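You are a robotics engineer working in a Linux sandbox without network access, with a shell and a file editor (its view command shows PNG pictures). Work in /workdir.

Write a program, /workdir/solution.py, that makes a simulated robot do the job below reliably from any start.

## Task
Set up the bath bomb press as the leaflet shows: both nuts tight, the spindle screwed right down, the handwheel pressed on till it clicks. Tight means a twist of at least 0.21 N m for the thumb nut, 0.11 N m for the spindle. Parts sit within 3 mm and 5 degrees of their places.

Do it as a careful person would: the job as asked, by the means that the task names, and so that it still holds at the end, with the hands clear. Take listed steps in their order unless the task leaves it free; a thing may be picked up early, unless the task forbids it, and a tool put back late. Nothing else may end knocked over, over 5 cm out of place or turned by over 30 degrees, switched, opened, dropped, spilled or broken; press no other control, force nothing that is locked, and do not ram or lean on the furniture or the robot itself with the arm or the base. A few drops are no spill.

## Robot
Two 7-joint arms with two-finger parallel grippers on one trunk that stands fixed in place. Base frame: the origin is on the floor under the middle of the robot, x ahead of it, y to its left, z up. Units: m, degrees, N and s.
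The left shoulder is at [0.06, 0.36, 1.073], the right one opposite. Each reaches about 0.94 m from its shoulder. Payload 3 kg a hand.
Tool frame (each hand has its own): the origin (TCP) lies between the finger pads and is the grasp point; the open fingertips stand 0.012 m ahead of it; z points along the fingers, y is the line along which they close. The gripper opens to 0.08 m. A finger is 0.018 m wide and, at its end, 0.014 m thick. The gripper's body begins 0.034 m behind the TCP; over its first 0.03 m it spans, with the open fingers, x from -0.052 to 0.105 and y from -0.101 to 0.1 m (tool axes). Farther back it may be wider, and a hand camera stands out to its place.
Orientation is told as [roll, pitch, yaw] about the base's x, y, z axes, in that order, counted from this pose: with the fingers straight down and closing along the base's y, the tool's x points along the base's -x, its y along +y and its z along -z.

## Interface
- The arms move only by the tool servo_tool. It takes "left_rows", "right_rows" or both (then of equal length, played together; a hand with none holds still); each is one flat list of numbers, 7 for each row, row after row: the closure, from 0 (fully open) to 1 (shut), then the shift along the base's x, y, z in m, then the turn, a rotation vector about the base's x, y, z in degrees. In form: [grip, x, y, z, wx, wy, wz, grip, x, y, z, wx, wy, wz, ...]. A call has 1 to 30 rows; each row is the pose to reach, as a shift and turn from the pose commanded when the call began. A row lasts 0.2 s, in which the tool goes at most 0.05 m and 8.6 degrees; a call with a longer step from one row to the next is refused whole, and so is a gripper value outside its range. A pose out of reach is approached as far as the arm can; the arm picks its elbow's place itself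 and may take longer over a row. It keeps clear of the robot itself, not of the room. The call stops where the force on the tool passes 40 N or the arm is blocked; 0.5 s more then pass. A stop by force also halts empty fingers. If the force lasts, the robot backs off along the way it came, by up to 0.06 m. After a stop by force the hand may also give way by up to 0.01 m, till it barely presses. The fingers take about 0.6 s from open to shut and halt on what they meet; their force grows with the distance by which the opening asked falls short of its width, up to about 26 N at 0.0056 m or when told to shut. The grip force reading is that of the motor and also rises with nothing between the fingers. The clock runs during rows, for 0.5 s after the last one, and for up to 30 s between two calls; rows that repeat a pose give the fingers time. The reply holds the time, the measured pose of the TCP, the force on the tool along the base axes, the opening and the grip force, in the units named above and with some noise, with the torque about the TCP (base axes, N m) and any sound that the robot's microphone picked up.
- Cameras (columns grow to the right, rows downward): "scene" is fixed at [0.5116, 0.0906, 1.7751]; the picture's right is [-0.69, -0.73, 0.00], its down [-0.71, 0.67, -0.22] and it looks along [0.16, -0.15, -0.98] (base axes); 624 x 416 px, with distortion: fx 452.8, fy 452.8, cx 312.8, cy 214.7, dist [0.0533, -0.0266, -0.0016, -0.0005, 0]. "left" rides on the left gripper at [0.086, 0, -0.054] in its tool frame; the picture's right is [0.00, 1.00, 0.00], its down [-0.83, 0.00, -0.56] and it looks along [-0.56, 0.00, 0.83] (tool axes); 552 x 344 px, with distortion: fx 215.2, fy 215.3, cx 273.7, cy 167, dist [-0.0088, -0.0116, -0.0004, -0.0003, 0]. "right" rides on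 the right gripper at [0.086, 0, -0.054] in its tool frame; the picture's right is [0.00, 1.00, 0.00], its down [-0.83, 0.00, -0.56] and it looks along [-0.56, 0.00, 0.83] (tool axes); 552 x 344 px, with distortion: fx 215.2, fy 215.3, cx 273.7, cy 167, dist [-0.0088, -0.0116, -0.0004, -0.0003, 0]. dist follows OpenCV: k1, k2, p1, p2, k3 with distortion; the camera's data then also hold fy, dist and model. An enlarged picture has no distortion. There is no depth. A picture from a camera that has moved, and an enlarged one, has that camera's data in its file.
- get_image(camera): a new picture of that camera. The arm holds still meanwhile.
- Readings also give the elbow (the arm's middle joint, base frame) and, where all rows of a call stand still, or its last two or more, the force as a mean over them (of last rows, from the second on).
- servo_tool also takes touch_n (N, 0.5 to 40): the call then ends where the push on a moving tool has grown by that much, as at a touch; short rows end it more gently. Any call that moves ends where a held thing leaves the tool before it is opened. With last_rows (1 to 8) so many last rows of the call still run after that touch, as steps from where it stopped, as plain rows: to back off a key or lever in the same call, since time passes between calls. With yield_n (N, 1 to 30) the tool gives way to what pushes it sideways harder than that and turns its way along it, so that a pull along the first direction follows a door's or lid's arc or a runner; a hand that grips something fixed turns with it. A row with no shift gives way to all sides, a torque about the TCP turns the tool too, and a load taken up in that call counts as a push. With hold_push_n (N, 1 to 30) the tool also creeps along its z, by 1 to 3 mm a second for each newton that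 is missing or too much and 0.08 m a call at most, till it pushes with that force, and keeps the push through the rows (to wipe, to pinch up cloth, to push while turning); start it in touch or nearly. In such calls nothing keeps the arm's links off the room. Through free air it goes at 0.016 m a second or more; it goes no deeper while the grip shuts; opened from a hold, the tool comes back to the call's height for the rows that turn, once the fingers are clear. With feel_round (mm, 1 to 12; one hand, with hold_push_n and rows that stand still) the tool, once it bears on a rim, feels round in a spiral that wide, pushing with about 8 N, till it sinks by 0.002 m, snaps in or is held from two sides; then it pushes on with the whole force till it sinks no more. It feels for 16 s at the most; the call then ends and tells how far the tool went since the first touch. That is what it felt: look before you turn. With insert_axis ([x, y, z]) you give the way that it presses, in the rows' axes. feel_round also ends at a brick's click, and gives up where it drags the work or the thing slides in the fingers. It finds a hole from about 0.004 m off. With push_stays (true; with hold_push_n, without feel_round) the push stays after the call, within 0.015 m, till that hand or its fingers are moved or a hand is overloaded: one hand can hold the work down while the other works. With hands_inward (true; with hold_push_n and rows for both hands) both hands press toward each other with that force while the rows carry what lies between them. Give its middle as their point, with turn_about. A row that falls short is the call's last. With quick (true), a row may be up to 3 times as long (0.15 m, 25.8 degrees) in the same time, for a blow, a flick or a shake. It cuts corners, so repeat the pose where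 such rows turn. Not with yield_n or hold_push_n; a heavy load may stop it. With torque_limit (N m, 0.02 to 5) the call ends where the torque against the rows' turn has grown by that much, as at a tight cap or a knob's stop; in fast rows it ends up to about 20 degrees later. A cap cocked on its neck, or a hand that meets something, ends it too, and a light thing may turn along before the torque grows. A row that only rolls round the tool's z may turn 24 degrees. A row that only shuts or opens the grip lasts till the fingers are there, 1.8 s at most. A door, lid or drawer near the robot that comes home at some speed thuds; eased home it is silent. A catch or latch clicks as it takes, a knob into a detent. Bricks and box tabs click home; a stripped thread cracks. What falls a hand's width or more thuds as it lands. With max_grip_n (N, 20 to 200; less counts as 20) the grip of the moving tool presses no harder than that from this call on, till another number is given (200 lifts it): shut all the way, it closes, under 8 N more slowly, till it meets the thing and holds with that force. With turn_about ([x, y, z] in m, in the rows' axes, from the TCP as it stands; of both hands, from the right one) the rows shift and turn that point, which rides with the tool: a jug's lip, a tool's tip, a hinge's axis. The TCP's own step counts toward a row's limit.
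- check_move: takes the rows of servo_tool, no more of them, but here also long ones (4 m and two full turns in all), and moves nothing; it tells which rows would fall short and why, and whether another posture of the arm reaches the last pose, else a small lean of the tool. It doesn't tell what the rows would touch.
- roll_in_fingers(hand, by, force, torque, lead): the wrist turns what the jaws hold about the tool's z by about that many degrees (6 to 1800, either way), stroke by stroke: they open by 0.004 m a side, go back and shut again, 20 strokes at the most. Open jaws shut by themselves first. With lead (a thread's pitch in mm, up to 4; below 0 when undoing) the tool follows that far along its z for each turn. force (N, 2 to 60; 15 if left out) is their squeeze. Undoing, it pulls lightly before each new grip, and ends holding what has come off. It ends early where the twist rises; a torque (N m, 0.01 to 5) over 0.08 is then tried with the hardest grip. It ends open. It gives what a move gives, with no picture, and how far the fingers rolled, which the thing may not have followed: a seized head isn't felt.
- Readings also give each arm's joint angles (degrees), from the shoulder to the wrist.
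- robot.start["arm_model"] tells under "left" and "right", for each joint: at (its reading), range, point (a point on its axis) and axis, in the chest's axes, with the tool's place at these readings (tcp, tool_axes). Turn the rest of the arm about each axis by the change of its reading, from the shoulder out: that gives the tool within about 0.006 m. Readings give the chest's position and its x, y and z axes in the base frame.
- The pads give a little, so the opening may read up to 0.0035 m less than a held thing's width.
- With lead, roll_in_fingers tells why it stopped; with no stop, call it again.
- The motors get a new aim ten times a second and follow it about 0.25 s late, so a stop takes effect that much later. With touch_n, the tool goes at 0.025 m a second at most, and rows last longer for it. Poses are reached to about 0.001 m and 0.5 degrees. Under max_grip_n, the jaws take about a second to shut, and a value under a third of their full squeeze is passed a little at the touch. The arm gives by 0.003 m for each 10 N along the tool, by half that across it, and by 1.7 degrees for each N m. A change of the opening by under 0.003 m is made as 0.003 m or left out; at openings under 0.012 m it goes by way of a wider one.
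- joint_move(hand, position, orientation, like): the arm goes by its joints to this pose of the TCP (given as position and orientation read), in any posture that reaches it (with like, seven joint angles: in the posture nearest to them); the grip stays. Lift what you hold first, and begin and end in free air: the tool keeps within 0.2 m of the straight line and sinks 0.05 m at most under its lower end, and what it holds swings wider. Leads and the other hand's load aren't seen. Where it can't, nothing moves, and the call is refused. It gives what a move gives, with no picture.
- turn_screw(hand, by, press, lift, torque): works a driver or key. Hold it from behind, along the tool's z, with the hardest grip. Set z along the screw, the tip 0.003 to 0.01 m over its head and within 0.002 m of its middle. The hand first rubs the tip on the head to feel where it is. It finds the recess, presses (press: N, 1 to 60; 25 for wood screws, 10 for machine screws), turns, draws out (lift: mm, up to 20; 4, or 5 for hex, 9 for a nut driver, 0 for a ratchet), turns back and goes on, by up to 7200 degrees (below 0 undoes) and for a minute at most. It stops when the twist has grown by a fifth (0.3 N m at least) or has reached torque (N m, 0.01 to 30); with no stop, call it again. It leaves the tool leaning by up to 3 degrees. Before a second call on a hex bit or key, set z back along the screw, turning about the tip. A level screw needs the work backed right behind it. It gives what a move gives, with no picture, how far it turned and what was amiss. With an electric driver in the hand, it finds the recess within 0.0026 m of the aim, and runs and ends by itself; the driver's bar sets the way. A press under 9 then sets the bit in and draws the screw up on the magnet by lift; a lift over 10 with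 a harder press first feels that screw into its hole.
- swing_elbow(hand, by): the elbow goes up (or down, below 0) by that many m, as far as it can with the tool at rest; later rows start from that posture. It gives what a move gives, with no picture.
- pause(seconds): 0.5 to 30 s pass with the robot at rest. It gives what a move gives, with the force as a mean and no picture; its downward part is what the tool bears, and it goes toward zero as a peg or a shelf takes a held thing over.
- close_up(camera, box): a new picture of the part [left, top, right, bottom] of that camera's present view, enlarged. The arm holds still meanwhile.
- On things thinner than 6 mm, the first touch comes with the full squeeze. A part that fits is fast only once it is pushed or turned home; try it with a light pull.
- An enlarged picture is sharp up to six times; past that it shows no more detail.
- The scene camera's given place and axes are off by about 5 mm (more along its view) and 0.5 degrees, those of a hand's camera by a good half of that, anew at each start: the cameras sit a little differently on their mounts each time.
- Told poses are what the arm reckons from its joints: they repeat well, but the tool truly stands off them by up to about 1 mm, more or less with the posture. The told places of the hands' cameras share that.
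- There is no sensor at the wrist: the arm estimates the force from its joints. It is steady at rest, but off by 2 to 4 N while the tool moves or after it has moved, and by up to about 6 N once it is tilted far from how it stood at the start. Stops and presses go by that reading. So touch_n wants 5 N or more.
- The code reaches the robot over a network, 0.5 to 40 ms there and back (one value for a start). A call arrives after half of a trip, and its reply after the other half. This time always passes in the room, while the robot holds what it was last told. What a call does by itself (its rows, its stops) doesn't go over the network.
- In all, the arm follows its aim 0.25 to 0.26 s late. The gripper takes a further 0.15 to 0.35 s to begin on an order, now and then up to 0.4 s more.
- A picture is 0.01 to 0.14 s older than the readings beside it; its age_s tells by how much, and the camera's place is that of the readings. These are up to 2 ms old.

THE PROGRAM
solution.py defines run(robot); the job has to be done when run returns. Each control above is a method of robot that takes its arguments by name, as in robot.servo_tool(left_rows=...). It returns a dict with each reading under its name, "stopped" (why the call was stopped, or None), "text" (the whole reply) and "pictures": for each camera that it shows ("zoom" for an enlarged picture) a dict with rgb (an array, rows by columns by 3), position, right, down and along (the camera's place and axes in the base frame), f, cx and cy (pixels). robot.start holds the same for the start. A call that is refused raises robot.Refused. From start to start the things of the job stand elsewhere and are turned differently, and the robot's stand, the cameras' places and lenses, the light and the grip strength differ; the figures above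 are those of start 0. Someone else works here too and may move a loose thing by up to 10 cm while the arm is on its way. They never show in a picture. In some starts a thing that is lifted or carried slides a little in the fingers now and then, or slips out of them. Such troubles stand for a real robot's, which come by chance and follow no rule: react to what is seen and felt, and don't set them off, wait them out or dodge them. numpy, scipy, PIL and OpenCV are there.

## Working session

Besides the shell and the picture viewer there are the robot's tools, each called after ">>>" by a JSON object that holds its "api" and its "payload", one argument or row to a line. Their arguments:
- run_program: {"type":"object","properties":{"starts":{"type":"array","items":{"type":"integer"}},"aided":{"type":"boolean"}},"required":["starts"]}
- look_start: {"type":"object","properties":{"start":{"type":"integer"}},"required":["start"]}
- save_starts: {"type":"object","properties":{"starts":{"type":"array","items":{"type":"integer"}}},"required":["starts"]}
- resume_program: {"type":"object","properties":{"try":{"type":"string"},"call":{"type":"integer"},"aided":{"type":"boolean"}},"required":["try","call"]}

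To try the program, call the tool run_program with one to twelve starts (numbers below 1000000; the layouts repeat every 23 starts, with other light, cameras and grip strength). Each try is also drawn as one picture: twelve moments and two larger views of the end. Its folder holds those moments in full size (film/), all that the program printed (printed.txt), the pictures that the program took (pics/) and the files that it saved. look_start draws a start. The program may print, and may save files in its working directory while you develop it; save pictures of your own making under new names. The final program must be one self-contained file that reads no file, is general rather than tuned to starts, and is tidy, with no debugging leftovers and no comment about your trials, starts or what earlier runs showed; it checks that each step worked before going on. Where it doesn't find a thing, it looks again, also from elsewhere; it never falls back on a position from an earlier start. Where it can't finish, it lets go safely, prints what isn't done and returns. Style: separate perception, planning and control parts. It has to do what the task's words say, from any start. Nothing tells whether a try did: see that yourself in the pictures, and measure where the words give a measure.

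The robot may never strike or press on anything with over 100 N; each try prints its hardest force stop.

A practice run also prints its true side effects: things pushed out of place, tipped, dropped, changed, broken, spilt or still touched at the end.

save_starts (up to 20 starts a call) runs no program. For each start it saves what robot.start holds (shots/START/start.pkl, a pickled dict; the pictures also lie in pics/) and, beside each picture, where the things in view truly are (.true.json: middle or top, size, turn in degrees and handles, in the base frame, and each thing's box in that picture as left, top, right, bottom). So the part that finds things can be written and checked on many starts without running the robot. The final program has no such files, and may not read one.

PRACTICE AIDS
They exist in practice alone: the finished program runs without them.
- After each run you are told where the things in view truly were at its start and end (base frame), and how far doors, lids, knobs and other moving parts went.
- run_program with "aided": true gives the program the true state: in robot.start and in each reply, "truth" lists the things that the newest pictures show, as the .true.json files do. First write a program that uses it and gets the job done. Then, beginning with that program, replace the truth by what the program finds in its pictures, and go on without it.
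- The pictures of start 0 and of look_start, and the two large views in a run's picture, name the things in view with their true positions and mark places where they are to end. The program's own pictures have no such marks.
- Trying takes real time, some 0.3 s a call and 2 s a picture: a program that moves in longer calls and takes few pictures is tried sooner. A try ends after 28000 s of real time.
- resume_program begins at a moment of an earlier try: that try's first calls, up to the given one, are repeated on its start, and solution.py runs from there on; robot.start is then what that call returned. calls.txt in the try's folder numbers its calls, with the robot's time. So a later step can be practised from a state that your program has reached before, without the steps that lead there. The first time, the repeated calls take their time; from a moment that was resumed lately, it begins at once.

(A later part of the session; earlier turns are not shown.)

```bash
cd /workdir && wc -l src/*.py && cat src/p6_task.py
```

```text
  190 src/p1_geometry.py
  166 src/p2_models.py
  540 src/p3_perception.py
  451 src/p4_planning.py
  153 src/p5_control.py
  499 src/p6_task.py
 1999 total
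# ======================================================================================
# The job
# ======================================================================================

# Heights are those of the part's underside over the table: where it meets its guide,
# where it comes to rest when let go, and where it ends up.
Step = namedtuple('Step', 'name shape guide along entry rest seat lead torque', defaults=(None, None))
STEPS = [
    Step('cup in the ring', CUP, STAND, 0, 20, 14, 14),
    Step('sleeve over the cup', SLEEVE, CUP, 0, 46, 20, 20),
    Step('plunger in the sleeve', PLUNGER, SLEEVE, 0, 77, 46, 46),
    Step('crossbar on the posts', CROSSBAR, STAND, 0, 165, 135, 135),
    Step('first thumb nut tight', NUT, STAND, POSTS[0], 165, 154.5, 147, 1.25, 0.21),
    Step('second thumb nut tight', NUT, STAND, POSTS[1], 165, 154.5, 147, 1.25, 0.21),
    Step('spindle screwed down', SPINDLE, CROSSBAR, 0, 152, 130, 120, 1.75, 0.11),
    Step('handwheel pressed on', WHEEL, SPINDLE, 0, 184, 174, 173),
]
SCREW_GRIPS = {NUT: 0.0155, SPINDLE: 0.051}
CLOSE_FITS = (NUT, SPINDLE, WHEEL)
TORQUE_MARGINS = (0.09, 0.07, 0.05)
ATTEMPTS = 6
AWKWARD = 3.5


class Job:
    def __init__(self, robot):
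        self.robot, self.scene = robot, Scene()
        self.arms = {hand: Arm(robot, hand) for hand in SIDES}
        self.last_seen, self.close_views = {}, []
        self.board_slide = None

    # ---- Moving and looking ----

    def park(self, arm):
        if not arm.parked:
            arm.travel(parking(arm.hand), self.scene.things)

    def use(self, hand):
        """This arm, once the other is out of its way."""
        for arm in self.arms.values():
            if arm.hand != hand:
                self.park(arm)
        return self.arms[hand]

    def hands(self):
        """Both hands, the one at work first."""
        return sorted(SIDES, key=lambda hand: self.arms[hand].parked)

    def views_of(self, thing, distance=0.17, count=2, margin=0.025, hand=None):
        """Pictures of a thing from different sides, with the hand that is at work if it is near enough."""
        far = {name: length(thing.centre - SHOULDERS[name]) + 0.08 * arm.parked for name, arm in self.arms.items()}
        arm = self.use(hand or min(far, key=far.get))
        arm.set_opening(max(arm.opening, 0.06))
        views = []
        for tool in viewpoints(arm.hand, thing, self.scene.things, distance, arm.tool, count):
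            arm.travel(tool, self.scene.things)
            views.append(arm.look(thing.centre, thing.shape.radius + margin))
        return views

    def overview(self, spot):
        return self.views_of(Thing(BOARD, shift([spot[0], spot[1], TABLE])), distance=0.36, count=3, margin=0.02)

    # ---- Finding things ----

    def survey(self):
        """Finds the stand, the boards and the parts, and calibrates both cameras on them."""
        scene = self.scene = Scene()
        views = []
        for hand, side in SIDES.items():
            arm = self.use(hand)
            arm.set_opening(FULL_OPENING)
            own = []
            for x, y, yaw in ((0.53, 0.25, 0), (0.64, 0.35, -12), (0.66, 0.10, 0)):
                arm.travel(upright(np.array([x, side * y, 1.12]), side * yaw), [])
                own.append(arm.look())
            arm.camera.balance(own)
            views += own
        stand = scene.stand = scene.add(find(STAND, views, scene.things) or self.search(STAND))
        boards = [board for board in (scene.add(find(BOARD, views, scene.things)) for _ in range(2)) if board]
        scene.add(find(LEAFLET, views, scene.things, (0.9, 1.25, -0.45, 0.45)))
        bare = [view.without(scene.things) for view in views]
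        scene.edge = find_table_edge(bare, min(thing.centre[0] for thing in (stand, *boards)) - 0.1)
        wall = scene.add(find_wall(bare, scene.edge))
        for arm in self.arms.values():
            arm.wall = origin(wall.pose)[1]
        close, overviews = [], {}
        for hand in reversed(SIDES):
            close += self.views_of(stand, distance=0.2, count=4, margin=0, hand=hand)
            overviews.update({board: self.overview(board.centre) for board in boards if nearer_hand(board.centre) == hand})
        cameras = [arm.camera for arm in self.arms.values()]
        refine([stand], close, scene.things, FLAT, (6, 4, 3, 2, 1.5, 1, 0.7, 0.7), cameras=cameras)
        for board in boards:
            refit(board, overviews[board], scene.things, FLAT, 8 * MM, (0, 90))
        scene.things += find_fixtures(boards, sum(overviews.values(), [])) if boards else []
        for shape in (CUP, PLUNGER, CROSSBAR, NUT, NUT, WHEEL, SLEEVE, SPINDLE):
            with_rails = shape not in (CUP, SLEEVE, PLUNGER)
            for board in sorted(boards, key=lambda board: any(rider.shape is RAILS for rider in scene.riders(board)) != with_rails):
                if scene.add(find(shape, overviews[board], scene.things, around(board.centre, 0.24))):
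                    break

    def candidates(self, shape):
        """What shows up where a thing was last seen, then on the press, and then all over the table."""
        scene = self.scene
        spots = list(grid((0.66, 0.86), (0, 0.22, -0.22, 0.44, -0.44), [TABLE]))
        if shape in self.last_seen:
            last = self.last_seen[shape]
            spots = [last, *sorted(spots, key=lambda spot: length(spot - last))]
        for number, spot in enumerate(spots):
            yield find(shape, self.overview(spot), scene.things, around(spot, 0.2))
            if number == 0 and scene.stand:
                views = self.views_of(scene.stand, distance=0.24, count=3)
                yield find(shape, views, scene.things, around(scene.stand.centre, 0.15), press=scene.press)

    def search(self, shape):
        for thing in filter(None, self.candidates(shape)):
            if shape is STAND or self.inspect(self.scene.add(thing)):
                return thing
        raise Trouble(f'the {shape.name} is nowhere to be seen')

    def inspect(self, part):
        """Measures a loose part from close by; forgets it if it is gone. Tells whether it was there."""
        scene = self.scene
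        press = scene.press if nearest(part.centre[None], scene.press, 0.05) < 0.04 else ()
        self.close_views = self.views_of(part)
        found = find(part.shape, self.close_views, scene.others(part), around(part.centre, 0.04), part.pose, press)
        if found:
            part.pose = found.pose
        else:
            self.lose(part)
        return bool(found)

    def lose(self, part):
        self.last_seen[part.shape] = part.centre
        self.scene.forget(part)

    def locate(self, shape):
        """A loose part of this shape, freshly measured; of two, the one that lies more in the open."""
        def openness(part):
            return nearest(part.centre[None], self.scene.others(part), 0.05)

        for part in sorted(self.scene.loose(shape), key=openness, reverse=True)[:1]:
            if self.inspect(part):
                return part
        return self.search(shape)

    def find_stand(self):
        """Measures the stand again, wherever it went, and checks the parts on it."""
        scene, stand = self.scene, self.scene.stand
        before, views = stand.pose, self.views_of(stand, distance=0.22, margin=0.01)
        if not refit(stand, views, scene.things, FLAT, 8 * MM, (0, -6, 6)) or match(stand, views, scene.things).edges < 0.6:
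            views = self.overview(stand.centre)
            found = find(STAND, views, [thing for thing in scene.others(stand) if thing not in scene.fitted])
            if not found:
                raise Trouble('the stand is not where it was')
            stand.pose = min(found.pose @ about(Z, [0, 180]), key=lambda pose: length(turn_between(before, pose)))
        scene.carry(scene.fitted, stand.pose @ np.linalg.inv(before))
        self.review(views)

    def review(self, views):
        """Reopens the last steps if their parts have left the press, and aren't just hidden by a fallen one."""
        scene = self.scene

        def last_is_gone():
            return scene.fitted and absent(match(scene.fitted[-1], views, scene.things, 2))

        if last_is_gone() and self.remaining:
            shape = self.remaining[0].shape
            lost = len(scene.loose(shape)) < sum(step.shape is shape for step in self.remaining)
            if lost and scene.add(find(shape, views, scene.things, around(scene.stand.centre, 0.15), press=scene.press)):
                return
        while last_is_gone():
            scene.fitted.pop()

    # ---- Making room ----

    def drag(self, handle, slide, moving):
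        """Slides the stand by the wall of its ring, or a board by its holder; tells whether there was a way."""
        plan = plan_drag(handle, slide, self.scene.things, moving)
        if plan is None:
            return False
        hand, tool, opening = plan
        arm = self.use(hand)
        arm.set_opening(opening)
        arm.travel(tool @ shift(-0.02 * Z), self.scene.things)
        if not refit(handle, [arm.look(origin(tool), 0.07)], self.scene.things, GUIDE):
            raise Trouble(f'the {handle.shape.name} is not where it was')
        if arm.creep(tool):
            raise Trouble(f'the fingers met something above the {handle.shape.name}')
        if handle.shape is STAND:
            arm.creep(shift(-(RING_HOVER + 4 * MM) * Z) @ tool)
            arm.nudge(1.5 * MM * Z)
        arm.set_opening(0)
        start = arm.tool
        if arm.opening > 4 * MM:
            arm.play(shift(MM * Z) @ leg(hand, start, shift(slide + MM * Z) @ start, 5 * MM), touch_n=25)
            self.scene.carry(moving, shift((origin(arm.tool) - origin(start)) * (1, 1, 0)))
        arm.set_opening(opening)
        arm.nudge(-APPROACH * axis_of(arm.tool))
        return True

    def bring_stand_near(self):
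        """Screwing needs the hand straight over the work, so the stand has to be within that reach."""
        scene = self.scene
        hand = nearer_hand(np.mean([thing.centre for thing in scene.loose(NUT) + scene.loose(SPINDLE) or [scene.stand]], 0))
        for tolerance in (0.008, 0.012, 0.012, 0.012):
            slide = stand_slide(scene.stand, scene.things, scene.edge, hand)
            if length(slide) < tolerance or not self.drag(scene.stand, slide, [scene.stand]):
                return
            self.find_stand()

    def slide_board(self, slide=None):
        """Slides the board with the holder, by default toward the robot; tells whether it moved."""
        scene = self.scene
        for holder in scene.loose(HOLDER):
            board = min(scene.loose(BOARD), key=lambda board: length(board.centre - holder.centre))
            slide = board_slide(board, scene.things, scene.edge) if slide is None else slide
            if length(slide) > 0.01 and self.drag(holder, slide, [board, *scene.riders(board)]):
                before = board.pose
                if refit(board, self.overview(board.centre), scene.things, FLAT, 8 * MM):
                    scene.carry([holder, *scene.loose(RAILS)], board.pose @ np.linalg.inv(before))
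                self.board_slide = slide
                return True
        return False

    # ---- Handling parts ----

    def goal(self, step, height, guide=None):
        """The pose on the press, at a height in mm, that a step's part is to take."""
        guide = guide or self.scene.stand
        point = to_world(guide.pose, step.along * MM * X)
        return shift([point[0], point[1], TABLE + height * MM]) @ about(Z, heading(axis_of(self.scene.stand.pose, 0)))

    def pick(self, part, move):
        """Grasps a part and lifts it clear, after a last look from just above it."""
        arm, before = self.use(move.hand), part.pose
        arm.set_opening(move.opening)
        arm.travel(move.pick @ shift(-APPROACH * Z), self.scene.things)
        view = arm.look(part.centre, part.shape.radius + 0.02)
        refine([part], [*self.close_views, view], self.scene.things, LOOSE, (1.5, 1, 0.7))
        if absent(match(part, [view], self.scene.things)):
            raise Trouble(f'the {part.shape.name} has been moved')
        tool = part.pose @ relative(before, move.pick)
        if arm.creep(tool) and length(origin(tool) - origin(arm.tool)) > 3 * MM:
            raise Trouble(f'the fingers met something beside the {part.shape.name}')
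        arm.take(part, move.width)
        self.lose(part)
        arm.nudge(0.05 * Z)
        return arm

    def watch(self, arm, change):
        """Pictures, if any, from the idle hand of the part that this arm holds over the press."""
        idle = next(other for other in self.arms.values() if other is not arm)
        point, working = arm.part.centre - 0.02 * Z, arm_things(arm.hand, arm.tool, arm.opening)
        tool = side_view(idle.hand, point, self.scene.things + working)
        if tool is None:
            return []
        idle.set_opening(FULL_OPENING)
        idle.travel(tool, self.scene.things + working)
        view = idle.look(point, 0.065)
        idle.travel(parking(idle.hand), self.scene.things + working)
        view.hands = view.hands + working
        press = [Thing(thing.shape, change @ thing.pose) for thing in self.scene.press]
        return [steadied(view, press, [arm.part])]

    def measure_grip(self, arm, guide):
        """Sees how the part sits in the fingers; returns its guide as seen from that hand."""
        view = arm.look(arm.part.centre - 0.01 * Z, arm.held.shape.radius + 0.02)
        seen, others = Thing(guide.shape, guide.pose), [arm.part, *self.scene.others(guide)]
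        refine([seen], [view], others, GUIDE, (2, 1.5, 1, 0.7, 0.5))
        if absent(match(seen, [view], others)):
            raise Trouble('the press is not where it was')
        aside = self.watch(arm, seen.pose @ np.linalg.inv(guide.pose)) if arm.held.shape in CLOSE_FITS else []
        for views in ([view, *aside], [view])[:1 + len(aside)]:
            pose = gauge(arm.held, views, self.scene.things)
            if pose is not None:
                arm.held.pose = pose
                break
        return seen

    def let_go(self, arm, opening):
        """Opens the fingers and backs away; returns the part where it was left."""
        part = self.scene.add(arm.part)
        arm.release(opening)
        arm.nudge(-APPROACH * axis_of(arm.tool), 0.008)
        return part

    def put_down(self, arm, opening, targets):
        """Sets the held part down at the first of these resting poses that the hand can reach, or else where it is."""
        for target in targets:
            tool = plan_placing(arm.hand, arm.held, opening, target, self.scene.things)
            if tool is not None:
                arm.travel(shift(0.025 * Z) @ tool, self.scene.things)
                break
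        for floor in (TABLE + 0.01, TABLE):
            lowest = to_world(arm.part.pose, arm.held.shape.skin)[:, 2].min()
            if arm.creep(shift((floor - 4 * MM - lowest) * Z) @ arm.tool, touch=7):
                break
        return self.let_go(arm, opening)

    def insert(self, arm, step, opening):
        """Lowers the held part onto its guide, steering by a picture that shows both."""
        things = self.scene.things
        guide = next(thing for thing in self.scene.press if thing.shape is step.guide)
        tool = plan_placing(arm.hand, arm.held, opening, self.goal(step, step.rest, guide), things)
        if tool is None:
            raise Trouble(f'the {step.shape.name} cannot be fitted as it is held')
        arm.travel(shift((step.entry + 15 - step.rest) * MM * Z) @ tool, things)

        def aim(height):
            return aligned(arm.part, self.goal(step, height, seen)) @ np.linalg.inv(arm.held.pose)

        def depth():
            return step.entry - (origin(arm.part.pose)[2] - TABLE) / MM

        enough = step.entry - step.rest - 2.5
        for _ in range(3):
            seen = self.measure_grip(arm, guide)
            arm.settle(aim(step.entry + 5))
            arm.creep(aim(step.rest - 3), touch=8)
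            if depth() < enough:
                arm.push_down(10, feel_round=3)
            if depth() >= enough:
                return self.let_go(arm, opening)
            arm.nudge((depth() + 15) * MM * Z, 5 * MM)
        raise Trouble(f'the {step.shape.name} would not go in')

    def bring(self, step):
        """Takes a step's part to its place on the press, by way of rests where need be."""
        for _ in range(5):
            part = self.locate(step.shape)
            move = plan_move(part, self.goal(step, step.rest), self.scene)
            awkward = move is None or move.cost > AWKWARD and not move.final
            on_board = any(length(part.centre - rails.centre) < 0.17 for rails in self.scene.loose(RAILS))
            if awkward and on_board and self.board_slide is None and self.slide_board():
                continue
            if move is None:
                raise Trouble(f'there is no way to take the {step.shape.name}')
            arm = self.pick(part, move)
            if move.final:
                return self.insert(arm, step, move.opening)
            self.put_down(arm, move.opening, [move.target, *resting_poses(part, self.scene)])
        raise Trouble(f'the {step.shape.name} keeps landing badly')

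    def sits(self, part, step, highest, slant):
        """Whether a part is seen on its guide, no higher than this (mm) and no more slanted."""
        if not refit(part, self.views_of(part), self.scene.things, LOOSE):
            return False
        aside, above, angle = misfit(part, self.goal(step, step.seat))
        return aside < 5 * MM and -3 * MM < above < (highest - step.seat) * MM and angle < slant

    def stand_over(self, point, opening, part):
        """Brings a hand straight over a point of a part; returns the arm and its pose at that point."""
        plan = plan_overhead(point, opening, self.scene.others(part), self.hands())
        if plan is None:
            raise Trouble(f'no hand can stand over the {part.shape.name}')
        arm, tool = self.use(plan[0]), plan[1]
        arm.set_opening(opening)
        arm.travel(shift(0.025 * Z) @ tool, self.scene.things)
        return arm, tool

    def tighten(self, part, step):
        """Screws a part down till it stands still under more than the step's torque.

        Where the fingers slide on a part that is down, a smaller margin is tried.
        """
        def height():
            return max(step.seat, (origin(part.pose)[2] - TABLE) / MM)

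        def grip_point():
            return origin(self.goal(step, height())) + SCREW_GRIPS[step.shape] * Z

        arm, tool = self.stand_over(grip_point(), PINCHES[step.shape][0][2] * MM + 0.012, part)
        margins, stops, rounds_down = list(TORQUE_MARGINS), 0, 0
        for _ in range(9):
            view = arm.look(part.centre, part.shape.radius + 0.01)
            refine([part], [view], self.scene.things, ON_THREAD, (2, 1.5, 1, 0.7))
            if absent(match(part, [view], self.scene.things)):
                raise Trouble(f'the {step.shape.name} is not where it was')
            tool = shift(grip_point() - origin(tool)) @ tool
            if origin(arm.tool)[2] > origin(tool)[2] + 5 * MM and arm.creep(shift(MM * Z) @ tool):
                raise Trouble(f'the fingers met something beside the {step.shape.name}')
            arm.settle(tool)
            down = height() < step.seat + 0.8
            tight, turned = arm.screw(360 if down else 720, step.lead, step.torque + margins[0])
            part.pose = shift(-min(turned / 360 * step.lead, height() - step.seat) * MM * Z) @ part.pose
            stops = stops + 1 if tight else 0
            if stops >= (1 if down and turned < 45 else 2):
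                arm.nudge(APPROACH * Z, 0.008)
                return
            rounds_down += down and not tight
            if rounds_down > 1 and not tight and len(margins) > 1:
                margins.pop(0)
        raise Trouble(f'the {step.shape.name} does not get tight')

    def press_home(self, part):
        """Presses on the handwheel with shut fingers till it clicks."""
        arm, tool = self.stand_over(origin(part.pose) + (WHEEL.solids[0].high + 0.0125) * Z, 0, part)
        arm.creep(shift(-6 * MM * Z) @ tool)
        for force in (18, 26, 30):
            if not self.clicked():
                arm.push_down(force)
        arm.nudge(APPROACH * Z, 0.008)
        if not self.clicked():
            raise Trouble('the handwheel did not click')

    def clicked(self):
        return any(sound in arm.heard for arm in self.arms.values() for sound in ('snap', 'click'))

    # ---- The steps ----

    def placed(self, step):
        """The step's part, if it is on its guide already, as after a fall or a halt."""
        goal = self.goal(step, step.rest)
        part = next((part for part in self.scene.loose(step.shape) if misfit(part, goal)[0] < 6 * MM), None)
        if part:
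            return part if self.sits(part, step, step.entry - 1, 12) else None
        if length((self.last_seen.get(step.shape, X) - origin(goal))[:2]) < 0.03:
            part = Thing(step.shape, goal)
            return self.scene.add(part) if self.sits(part, step, step.entry - 1, 12) else None
        return None

    def carry_out(self, step):
        part = self.placed(step)
        if part is None:
            if step.shape is WHEEL:
                for arm in self.arms.values():
                    arm.heard = ''
            part = self.bring(step)
            if not self.sits(part, step, step.entry - 1, 12):
                raise Trouble(f'the {step.shape.name} is not on its guide')
        if step.lead:
            self.tighten(part, step)
        elif step.shape is WHEEL:
            self.press_home(part)
        if step.rest != step.seat and not self.sits(part, step, step.seat + 2.5, 7):
            raise Trouble(f'the {step.shape.name} is not right down')
        self.scene.fitted.append(part)

    def next_step(self):
        if self.remaining:
            self.carry_out(self.remaining[0])
        if not self.remaining:
            self.find_stand()

    @property
    def remaining(self):
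        return STEPS[len(self.scene.fitted):]

    def recover(self):
        """Frees the hands after trouble, and sees where the press is now."""
        for arm in self.arms.values():
            arm.read(self.robot.pause(seconds=1))
            if arm.held and arm.empty:
                arm.dropped, arm.held = arm.part, None
            if arm.dropped:
                self.last_seen[arm.dropped.shape], arm.dropped = arm.dropped.centre, None
            if arm.held:
                arm.nudge(0.03 * Z)
                self.put_down(arm, min(arm.opening + 0.012, FULL_OPENING), resting_poses(arm.part, self.scene))
            elif origin(arm.tool)[2] < 1.0:
                arm.set_opening(min(arm.opening + 0.008 * (arm.closure == 1), FULL_OPENING))
                arm.nudge(-0.03 * axis_of(arm.tool))
        if self.scene.stand:
            self.find_stand()

    def attempt(self, action, *arguments):
        """Runs an action till it succeeds; tells whether it did."""
        for number in range(ATTEMPTS):
            try:
                if number:
                    self.recover()
                action(*arguments)
                return True
            except (Trouble, self.robot.Refused) as trouble:
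                print(f'Trouble: {trouble}.')
        return False

    def tidy_up(self):
        if any(arm.held for arm in self.arms.values()):
            self.recover()
        if self.board_slide is not None and self.slide_board(-self.board_slide):
            self.board_slide = None
        for arm in self.arms.values():
            self.park(arm)

    def run(self):
        if self.attempt(self.survey) and self.attempt(self.bring_stand_near):
            for _ in range(2 * len(STEPS)):
                if not self.remaining or not self.attempt(self.next_step):
                    break
        self.attempt(self.tidy_up)
        if self.remaining:
            print('Not done: ' + ', '.join(step.name for step in self.remaining) + '.')
        else:
            print('The press is set up.')


def run(robot):
    Job(robot).run()
```

```bash
cd /workdir && cat src/p4_planning.py
```

```text
# ======================================================================================
# Planning
# ======================================================================================

SIDES = {'left': 1, 'right': -1}
SHOULDERS = {hand: np.array([0.06, 0.36 * side, 1.073]) for hand, side in SIDES.items()}
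UPPER_ARM, FOREARM, FOREARM_CRANK, WRIST_OFFSET, HAND_LENGTH, ARM_RADIUS = 0.3266, 0.3928, 12.1, 0.088, 0.207, 0.06
DOWN = np.diag([-1.0, 1, -1, 1])
CAMERA_PLACE = np.array([0.086, 0, -0.054])
FULL_OPENING = 0.08
APPROACH = 0.04
OVER_PARTS, OVER_POSTS = TABLE + 0.11, TABLE + 0.25
RING_PINCH, RING_HOVER, RING_OPENING = np.array([0, 0.028, 0.027]), 0.012, 0.02
FINGER_POINTS = np.vstack([solid.skin(4 * MM)[0] for solid in FINGER.solids])
PALM_POINTS = np.vstack([solid.skin(8 * MM)[0] for solid in PALM.solids])

# Where a thing may be pinched: place along x and z and width (mm), skew (degrees), and a cost.
PINCHES = {
    CUP: [(0, 22, 51, 0, 0)],
    SLEEVE: [(0, 46, 59, 0, 0)],
    PLUNGER: [(0, 60, 22, 0, 0), (0, 20, 51, 0, 0.5)],
    CROSSBAR: [(0, 11, 30, 0, 0), (-25, 11, 30, 0, 1), (25, 11, 30, 0, 1)],
    NUT: [(0, 13.5, 29.2, 0, 0), (0, 2, 29.2, 0, 1.5), (0, 7.5, 15, 90, 2)],
    SPINDLE: [(0, 44, 27.6, 0, 0), (0, 25, 11, 0, 0.3), (0, 16, 11, 0, 0.6), (0, 7, 11, 0, 1.2), (0, 32, 64, 90, 1),
              *((0, height, width, side * skew, cost) for side in (-1, 1)
                for height, width, skew, cost in ((44, 31.5, 22, 1), (18, 17.5, 20, 1.2), (7, 20, 28, 2)))],
    WHEEL: [(0, 21, 53.6, 0, 0), (0, 15, 53.6, 0, 1.5), (0, 12.7, 25.3, 90, 2)],
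    HOLDER: [(0, 42, 27, 0, 0)],
}
FINGER_GAPS = ((5, 0), (2.5, 1.2))
EXTRA_MOVE_COST = 2.0
EDGE_ROOM, POST_BERTH, HEIGHT_STEP = 0.16, 0.055, 0.03

Posture = namedtuple('Posture', 'reach bend roll spine')
Grasps = namedtuple('Grasps', 'grips widths openings costs')
Move = namedtuple('Move', 'cost hand pick width opening target final')


def upright(point, yaw):
    """The tool pointing straight down."""
    return shift(point) @ about(Z, yaw) @ DOWN


def nearer_hand(point):
    return min(SIDES, key=lambda hand: length(point - SHOULDERS[hand]))


def posture(hand, tools):
    """The arm with its elbow up: shoulder to wrist, the last two joints, and points inside it."""
    ahead = axis_of(tools)
    joint = origin(tools) - HAND_LENGTH * ahead
    forearm = joint - SHOULDERS[hand]
    for _ in range(6):
        out = unit(forearm - dot(forearm, ahead)[..., None] * ahead)
        wrist = joint - WRIST_OFFSET * out
        reach, along = length(wrist - SHOULDERS[hand]), unit(wrist - SHOULDERS[hand])
        dip = np.arccos(np.clip((FOREARM ** 2 + reach ** 2 - UPPER_ARM ** 2) / (2 * FOREARM * reach), -1, 1))
        dip = (dip + np.radians(FOREARM_CRANK))[..., None]
        forearm = np.cos(dip) * along - np.sin(dip) * unit(Z - along * along[..., 2:])
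    front = -axis_of(tools, 0)
    roll = -SIDES[hand] * np.degrees(np.arctan2(dot(np.cross(out, front), ahead), dot(out, front)))
    bulge = wrist - 0.07 * SIDES[hand] * np.cross(out, ahead)
    spine = np.stack([joint, wrist, bulge, wrist - 0.1 * forearm, bulge - 0.1 * forearm, wrist - 0.2 * forearm], -2)
    return Posture(reach, angle_between(forearm, ahead), (roll + 225) % 360 - 225, spine)


def reachable(arm, slack=0.0):
    return (arm.reach < 0.70 + 0.012 * slack) & (arm.bend > 24 - 6 * slack) & (np.abs(arm.roll + 45) < 148 + 12 * slack)


def finger_points(opening):
    return np.vstack([to_world(finger.pose, FINGER_POINTS) for finger in fingers(np.eye(4), opening)])


def nearest(points, things, cap):
    """For each set of points, its distance from the nearest of the things, up to a cap."""
    flat = points.reshape(-1, 3)
    columns = np.ascontiguousarray(flat.T)
    least, most = columns.min(1), columns.max(1)
    distances = np.full(len(flat), float(cap))
    for thing in things:
        for solid in thing.shape.solids:
            corners = to_world(thing.pose, solid.corners)
            low, high = corners.min(0) - cap, corners.max(0) + cap
            if (low < most).all() and (high > least).all():
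                close = np.flatnonzero(((columns > low[:, None]) & (columns < high[:, None])).all(0))
                distances[close] = np.minimum(distances[close], solid.distance(to_local(thing.pose, flat[close])))
    return distances.reshape(points.shape[:-1]).min(-1)


def room(hand, tools, opening, things, cap, held=None):
    """How far the hand stays from the ground, and how far from everything else."""
    boards = [thing for thing in things if thing.shape is BOARD]
    rest = [thing for thing in things if thing.shape is not BOARD]
    tips = finger_points(opening)
    if held is not None:
        tips = np.vstack([tips, to_world(held.pose, held.shape.skin)])
    ground, beside = [], []
    for batch in np.array_split(tools, len(tools) // 40 + 1):
        parts = ((to_world(batch, tips), 0), (to_world(batch, PALM_POINTS), 3 * MM),
                 (posture(hand, batch).spine, ARM_RADIUS + 0.01))
        ground.append(np.min([np.minimum(points[..., 2].min(-1) - TABLE, nearest(points, boards, cap + margin)) - margin
                              for points, margin in parts], 0))
        beside.append(np.min([nearest(points, rest, cap + margin) - margin for points, margin in parts], 0))
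    return np.concatenate(ground), np.concatenate(beside)


def blend(hand, start, end, shares):
    """Poses on the way between two others, with the wrist rolling within its range."""
    shares = np.asarray(shares)[:, None]
    ahead = unit(axis_of(start) + shares * (axis_of(end) - axis_of(start)))
    tools = turn(swing(axis_of(start), ahead)) @ start
    tools[:, :3, 3] = origin(start) + shares * (origin(end) - origin(start))
    first, last = posture(hand, np.array([start, end])).roll
    return tools @ about(Z, SIDES[hand] * (posture(hand, tools).roll - first - shares[:, 0] * (last - first)))


def leg(hand, start, end, step, degrees=7):
    """Poses from just after the start to the end, at most a step apart."""
    count = max(1, int(np.ceil(length(origin(end) - origin(start)) / step)))
    while True:
        tools = blend(hand, start, end, np.arange(count + 1) / count)
        if count > 200 or max(length(turn_between(a, b)) for a, b in zip(tools, tools[1:])) <= degrees:
            return tools[1:]
        count += 1 + count // 5


def at_height(pose, height):
    return shift(np.maximum(0, height - origin(pose)[..., 2:]) * Z) @ pose


def parking(hand):
    return upright(np.array([0.42, 0.36 * SIDES[hand], 1.13]), 0)


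def arm_things(hand, tool, opening):
    """A hand and its forearm, as things that are in the way."""
    return [*fingers(tool, opening), Thing(PALM, tool), *(Thing(LINK, shift(point)) for point in posture(hand, tool).spine)]


def swerves(hand, start, end, held, things):
    """Poses by way of which a carried part passes beside a post, and not over it."""
    first, last = (to_world(tool, held.centre) * (1, 1, 0) for tool in (start, end))
    along = unit(last - first)
    across = np.cross(Z, along) * np.sign(-along[1] or 1)
    for stand in (thing for thing in things if thing.shape is STAND):
        for post in to_world(stand.pose, np.outer(POSTS, MM * X)) - first:
            if 0.04 < post @ along < length(last - first) - 0.04 and abs(post @ across) < 0.8 * POST_BERTH:
                beside = blend(hand, start, end, [post @ along / length(last - first)])[0]
                return [shift((post @ across + side * POST_BERTH) * across) @ beside
                        for side in ((1, -1) if post @ across < 0.02 else (-1, 1))]
    return []


def lowered(tools, floor, clear):
    """A level path whose earlier part is sunk toward a floor, as far as it stays clear."""
    sunk, sinking = np.zeros(len(tools)), np.arange(len(tools) - 1)
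    for depth in np.arange(HEIGHT_STEP, origin(tools[0])[2] - floor + MM, HEIGHT_STEP):
        if len(sinking):
            sinking = sinking[clear(shift(-depth * Z) @ tools[sinking])]
            sunk[sinking] = depth
    sunk = np.minimum.accumulate(np.minimum(sunk, np.roll(sunk, -1)))
    for k in reversed(range(len(sunk) - 1)):
        sunk[k] = min(sunk[k], sunk[k + 1] + HEIGHT_STEP)
    return shift(-np.outer(sunk, Z)) @ tools


def route(hand, start, end, opening, things, held=None):
    """The corners of a clear path that goes up, across and down, and keeps a load low; None if there is none."""
    def clear(tools):
        return reachable(posture(hand, tools), slack=1) & (np.min(room(hand, tools, opening, things, 0.02, held), 0) > 0.018)

    middle = (origin(start) + origin(end)) / 2 - SHOULDERS[hand]
    detours = [[], [upright(SHOULDERS[hand] * (1, 1, 0) + 0.6 * toward(heading(middle)), heading(middle))]]
    lowest = min(origin(start)[2], origin(end)[2])
    if held is not None:
        detours = [[pose] for pose in swerves(hand, start, end, held, things)] + detours
    elif length((origin(end) - origin(start))[:2]) > 0.03:
        lowest = max(lowest, OVER_PARTS)
    for detour in detours:
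        for height in np.arange(lowest, 1.16, HEIGHT_STEP):
            corners = [at_height(pose, height) for pose in (start, *detour, end)]
            tools = np.concatenate([leg(hand, a, b, 0.02) for a, b in zip(corners, corners[1:])])
            if reachable(posture(hand, tools), slack=1).all() and clear(tools).all():
                if held is not None:
                    tools = lowered(tools, origin(start)[2], clear)
                    corners = [at_height(start, origin(tools[0])[2]), *tools]
                return [*corners, end]
    return None


def side_view(hand, point, things):
    """A tool pose near its parking place from which the idle hand sees a point from the side; or None."""
    away, yaw = grid((0.40, 0.45, 0.50), heading(point - origin(parking(hand))) + np.array([0, -12, 12])).T
    eyes = point - away[:, None] * unit(toward(yaw) - 0.36 * Z)
    tools = shift(eyes) @ about(Z, yaw) @ about(Y, -25) @ DOWN @ shift(-CAMERA_PLACE)
    usable = reachable(posture(hand, tools)) & (np.min(room(hand, tools, FULL_OPENING, things, 0.06), 0) > 0.055)
    return next(iter(tools[usable]), None)


def viewpoints(hand, thing, things, distance, start, count):
    """Tool poses from which the camera sees the thing well, from different sides."""
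    yaw, lean, slant, away = grid(np.arange(0, 360, 15), (0, 20), (25, 38), distance * np.array([1, 1.3, 1.7, 2.2])).T
    sights = np.sin(np.radians(lean + slant))[:, None] * toward(yaw) - np.cos(np.radians(lean + slant))[:, None] * Z
    eyes = thing.centre - away[:, None] * sights
    tools = shift(eyes) @ about(Z, yaw) @ about(Y, -lean) @ DOWN @ shift(-CAMERA_PLACE)
    arm = posture(hand, tools)
    usable = reachable(arm) & (origin(tools)[:, 2] > OVER_PARTS - 5 * MM)
    usable[usable] = np.min(room(hand, tools[usable], FULL_OPENING, things, 0.025), 0) > 0.022
    points = to_world(thing.pose, thing.shape.skin[::max(1, len(thing.shape.skin) // 40)])
    others = [other for other in things if other is not thing and other.shape is not BOARD]
    scores = np.full(len(tools), -np.inf)
    for k in np.flatnonzero(usable):
        scores[k] = -2 * np.mean(np.any([np.zeros(len(points)), *(other.hides(points, eyes[k]) for other in others)], 0))
    scores -= 0.6 * away / distance + 0.01 * lean + 0.003 * np.abs(arm.roll - posture(hand, start).roll) - 0.004 * slant
    chosen = []
    while len(chosen) < count and np.isfinite(scores.max()):
        best = scores.argmax()
        chosen.append(tools[best])
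        scores -= 2 * np.maximum(0, 1 - angle_between(sights, sights[best]) / 55)
    chosen.sort(key=lambda tool: posture(hand, tool).roll)
    return min(chosen, chosen[::-1], key=lambda tools: sum(length(turn_between(start, tool)) for tool in tools[:1]))


def spins(shape):
    """The turns about its axis after which a shape is held and fitted just the same."""
    return about(Z, np.arange(0, 360, {CROSSBAR: 180, SPINDLE: 5}.get(shape, 7.5)))


@functools.cache
def grasps(shape):
    """The kinds of grasp on a shape, as tool poses in its frame."""
    kinds = []
    for along, height, width, skew, cost in PINCHES[shape]:
        shut, apart = finger_points((width + 2) * MM), finger_points((width + 8) * MM)
        way_in = np.vstack([apart - back * Z for back in np.arange(0, APPROACH, 0.012)] + [PALM_POINTS + 3 * MM * Z])
        for pitch, back in grid(np.arange(-172.5, 181, 7.5), (0, 3, 6, 9)):
            if skew and abs(abs(pitch) - 90) > 45:
                continue
            grip = shift(MM * np.array([along, 0, height])) @ about(X, skew) @ about(Y, pitch) @ DOWN @ shift(-back * MM * Z)
            if shape.distance(to_world(grip, shut)).min() > -0.5 * MM and shape.distance(to_world(grip, way_in)).min() > 2 * MM:
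                kinds += [(grip, width * MM, (width + 2 * gap) * MM, cost + (back / 11) ** 3 + risk) for gap, risk in FINGER_GAPS]
    return Grasps(*map(np.array, zip(*kinds)))


class Site:
    """The cost of each grasp and spin for one hand on a thing at one pose.

    Costs start out hopeful, and the costly test for room is made only on request.
    """

    def __init__(self, hand, shape, pose, things, kinds):
        self.hand, self.things, self.openings = hand, things, kinds.openings
        self.tools = (pose @ spins(shape)) @ kinds.grips[:, None]
        lean, cant = angle_between(axis_of(self.tools), -Z), np.abs(angle_between(axis_of(self.tools, 1), Z) - 90)
        self.costs = (lean / 45) ** 2 + (cant / 25) ** 2 + kinds.costs[:, None] / 2
        sane = (lean < 62) & (cant < 30)
        arm = posture(hand, self.tools[sane])
        strain = 0.3 * np.maximum(0, (arm.reach - 0.66) / 0.04) ** 2 + 0.15 * ((arm.roll + 20) / 120) ** 2
        self.costs[sane] += np.where(reachable(arm), strain, np.where(reachable(arm, slack=0.75), strain + 1.5, np.inf))
        self.costs[sane] += 2 * ~reachable(posture(hand, at_height(self.tools[sane], OVER_POSTS)), slack=1)
        self.costs[~sane] = np.inf
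        self.tested = ~np.isfinite(self.costs)

    def test(self, kinds):
        """Tests the best spins of these kinds; tells whether the first kind's was settled before."""
        best = self.costs[kinds].argmin(1)
        settled = self.tested[kinds[0], best[0]]
        fresh = ~self.tested[kinds, best]
        for opening in np.unique(self.openings[kinds[fresh]]):
            chosen = tuple(np.array([kinds, best])[:, fresh & (self.openings[kinds] == opening)])
            self.tested[chosen] = True
            for back in (0, APPROACH / 2, APPROACH):
                tools = self.tools[chosen] @ shift(-back * Z)
                ground, beside = room(self.hand, tools, opening, self.things, 0.012)
                tightness = 2 * (1 - beside / 0.012) ** 2 + 0.5 * np.maximum(0, 1 - ground / 0.004)
                self.costs[chosen] += np.where((ground > 1.5 * MM) & (beside > 1.5 * MM), 0 if back else tightness, np.inf)
                chosen = tuple(np.array(chosen)[:, np.isfinite(self.costs[chosen])])
                if not len(chosen[0]):
                    break
        return settled

    def tool(self, kind):
        return self.tools[kind, self.costs[kind].argmin()]


def cheapest(sites, limit=12):
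    """The cost and kind of the best grasp that works at all of these sites."""
    while True:
        totals = sum(site.costs.min(1) for site in sites)
        kinds = np.argsort(totals)[:24]
        kinds = kinds[totals[kinds] < limit]
        if not len(kinds):
            return np.inf, None
        if all([site.test(kinds) for site in sites]):
            return totals[kinds[0]], kinds[0]


def squared_up(thing):
    """The thing's pose; if it is round, spun so that its y axis lies level."""
    axis = axis_of(thing.pose)
    if thing.shape is CROSSBAR:
        return thing.pose
    return shift(origin(thing.pose)) @ about(Z, heading(axis)) @ about(Y, angle_between(axis, Z))


def resting_spots(part, scene):
    """Places to put a part down: in the open on a board, back from the table's edge, the nearest first."""
    boards = scene.loose(BOARD)
    offsets = grid(np.arange(-0.07, 0.071, 0.01), np.arange(-0.07, 0.071, 0.01), [0.01])
    spots = np.vstack([np.zeros((0, 3)), *(to_world(board.pose, offsets) for board in boards)])
    free = nearest(spots[:, None] + 0.01 * Z, [thing for thing in scene.others(part) if thing not in boards], 0.1)
    spots, free = spots[free > part.shape.radius + 0.01], free[free > part.shape.radius + 0.01]
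    if not len(spots):
        return []
    merits = free - 2 * np.maximum(0, EDGE_ROOM - to_local(scene.edge.pose, spots)[:, 0])
    far = [np.maximum(length((spots - shoulder)[:, :2]), 0.68) for shoulder in SHOULDERS.values()]
    chosen = {np.argmax(merits - distance) for distance in (*far, np.maximum(*far), 0.7 * length(spots - part.centre))}
    return sorted(spots[list(chosen)], key=lambda spot: length(spot - part.centre))


def resting_poses(part, scene, tilt=None):
    """Poses at which a part may be put down to take it afresh: upright or on its side, unless a tilt is given."""
    shape, spots = part.shape, resting_spots(part, scene)
    ways = about(Z, np.arange(0, 360, 45)) @ about(Y, {NUT: 102, WHEEL: 97}.get(shape, 90) if tilt is None else tilt)
    if shape is CROSSBAR:
        ways = about(Z, np.arange(0, 180, 45))
    elif tilt is None and shape is not SPINDLE:
        ways = np.array([np.eye(4), *ways])
    return [shift(spot) @ pose for pose in grounded(shape, ways) for spot in spots]


def plan_move(part, goal, scene):
    """The next move that brings a part toward its goal, directly or by way of rests, or else into the open; or None."""
    kinds, others = grasps(part.shape), scene.others(part)

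    def sites(pose):
        return {hand: Site(hand, part.shape, pose, others, kinds) for hand in SIDES}

    def link(first, second, limit):
        return min((cheapest([first[hand], second[hand]], limit) + (hand,) for hand in SIDES), key=lambda option: option[0])

    def first_move(ends, target, limit):
        cost, kind, hand = link(picks, ends, limit)
        return None if kind is None else Move(
            cost, hand, picks[hand].tool(kind), kinds.widths[kind], kinds.openings[kind], target, target is goal)

    picks = sites(squared_up(part))
    if all(cheapest([site])[1] is None for site in picks.values()):
        return None
    best, move, stops = 18, None, []
    for target in (goal, *resting_poses(part, scene)):
        standing = axis_of(target)[2] > 0.9
        toll = 0
        if target is not goal:
            way, turned = length(origin(target) - origin(part.pose)), angle_between(axis_of(target), axis_of(part.pose))
            toll = EXTRA_MOVE_COST * (1 if standing or part.shape is SPINDLE else 2) + 4 * way + turned / 200
        if stops and best < toll + 1:
            continue
        ends = sites(target)
        onward = min((toll + rest + link(ends, stop, best - toll - rest)[0] for stop, rest in stops), default=0)
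        if standing and len(stops) < 3 and np.isfinite(onward):
            stops.append((ends, onward))
        if better := first_move(ends, target, best - onward):
            best, move = better.cost + onward, better
    if move is None:
        tilt = 90 * round(angle_between(axis_of(part.pose), Z) / 90)
        targets = (target for target in resting_poses(part, scene, tilt) if length(origin(target) - part.centre) > 0.05)
        move = next(filter(None, (first_move(sites(target), target, 12) for target in targets)), None)
    return move


def plan_placing(hand, held, opening, target, things):
    """The tool pose that brings a held part to its target, as it now sits in the fingers; or None."""
    kinds = Grasps(np.linalg.inv(held.pose)[None], None, np.array([opening]), np.zeros(1))
    site = Site(hand, held.shape, target, things, kinds)
    return None if cheapest([site])[1] is None else site.tool(0)


def can_slide(thing, slide, things, edge, inset):
    """Whether a board or the stand slides this far without touching anything or nearing the table's edge."""
    plate = to_world(thing.pose, thing.shape.solids[0].skin(0.012)[0])
    plate = plate[plate[:, 2] < TABLE + 2 * MM] + 6 * MM * Z
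    needed = min(8 * MM, nearest(plate, things, 0.01) - MM)
    return (to_local(edge.pose, plate + slide)[:, 0].min() >= min(inset, to_local(edge.pose, plate)[:, 0].min())
            and nearest(plate + slide, things, 0.01) > needed
            and nearest(plate + np.outer(spaced(0, 1, 0.05), slide)[:, None], things, 0.01).min() > needed)


def stand_slide(stand, things, edge, hand):
    """The least slide that lets this hand work straight down on both posts, and either hand fill the ring."""
    slides = grid(np.arange(-0.2, 0.021, 0.005), np.arange(-0.2, 0.201, 0.005), [0])
    ring = origin(stand.pose) + slides
    posts = ring[:, None] + np.outer(POSTS, MM * axis_of(stand.pose, 0))
    excess = np.maximum(length((posts - SHOULDERS[hand])[..., :2]).max(1) - 0.765,
                        np.max([length((ring - shoulder)[:, :2]) for shoulder in SHOULDERS.values()], 0) - 0.78)
    others = [thing for thing in things if thing is not stand]
    slides = slides[np.argsort(length(slides) + 10 * np.maximum(excess, 0))]
    return next((slide for slide in slides if can_slide(stand, slide, others, edge, 0.012)), np.zeros(3))


def board_slide(board, things, edge):
    """The longest slide toward the robot that the board has room for."""
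    others = [thing for thing in things if thing.shape in (BOARD, STAND) and thing is not board]
    slides = grid(np.arange(-0.08, 0, 0.005), (0, -0.01, 0.01, -0.02, 0.02, -0.03, 0.03), [0])
    return next((slide for slide in slides if can_slide(board, slide, others, edge, -0.03)), np.zeros(3))


def plan_drag(handle, slide, things, moving):
    """The hand, tool pose and opening that drag a board by its holder, or the stand by its ring's wall; or None."""
    if handle.shape is STAND:
        side, cant, pitch = grid((-1, 1), (0, -4, 4), (0, -4, 4, -8, 8)).T
        grips = shift(np.outer(side, RING_PINCH * Y) + (RING_PINCH + RING_HOVER) * Z) @ about(X, cant) @ about(Y, pitch) @ DOWN
        kinds, obstacles = Grasps(grips, None, np.full(len(grips), RING_OPENING), (cant ** 2 + pitch ** 2) / 32), things
    else:
        kinds, obstacles = grasps(HOLDER), [thing for thing in things if thing is not handle]
    hand = nearer_hand(origin(handle.pose))
    site = Site(hand, handle.shape, handle.pose, obstacles, kinds)
    site.costs += 1 - np.abs(axis_of(site.tools, 1) @ unit(slide))
    while (kind := cheapest([site])[1]) is not None:
        way = shift(np.outer(np.linspace(0.1, 1, 10), slide)) @ site.tool(kind)
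        beside = room(hand, way, kinds.openings[kind], [thing for thing in things if thing not in moving], 0.01)[1]
        if reachable(posture(hand, way), slack=0.75).all() and beside.min() > 3 * MM:
            return hand, site.tool(kind), kinds.openings[kind]
        site.costs[kind, site.costs[kind].argmin()] = np.inf
    return None


def plan_overhead(point, opening, things, hands):
    """The first of these hands that reaches a point straight from above, with its tool pose; or None."""
    for hand in hands:
        tools = upright(point, heading(point - SHOULDERS[hand]) + SIDES[hand] * np.array([0, -30, 30, -60, 60, -90]))
        for tool in tools[reachable(posture(hand, tools), slack=0.75)]:
            if np.min(room(hand, tool[None], opening, things, 0.01)) > 2 * MM:
                return hand, tool
    return None


def aligned(part, goal):
    """The goal, spun as near as may be to how the part is turned now."""
    if part.shape is CROSSBAR:
        return min(goal @ spins(CROSSBAR), key=lambda pose: length(turn_between(part.pose, pose)))
    pose = turn(swing(axis_of(part.pose), axis_of(goal))) @ part.pose
    return shift(origin(goal) - origin(pose)) @ pose


def misfit(part, goal):
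    """How far a part is from its goal: sideways, upward, and in angle."""
    offset = origin(part.pose) - origin(goal)
    return length(offset[:2]), offset[2], length(turn_between(part.pose, aligned(part, goal)))
```

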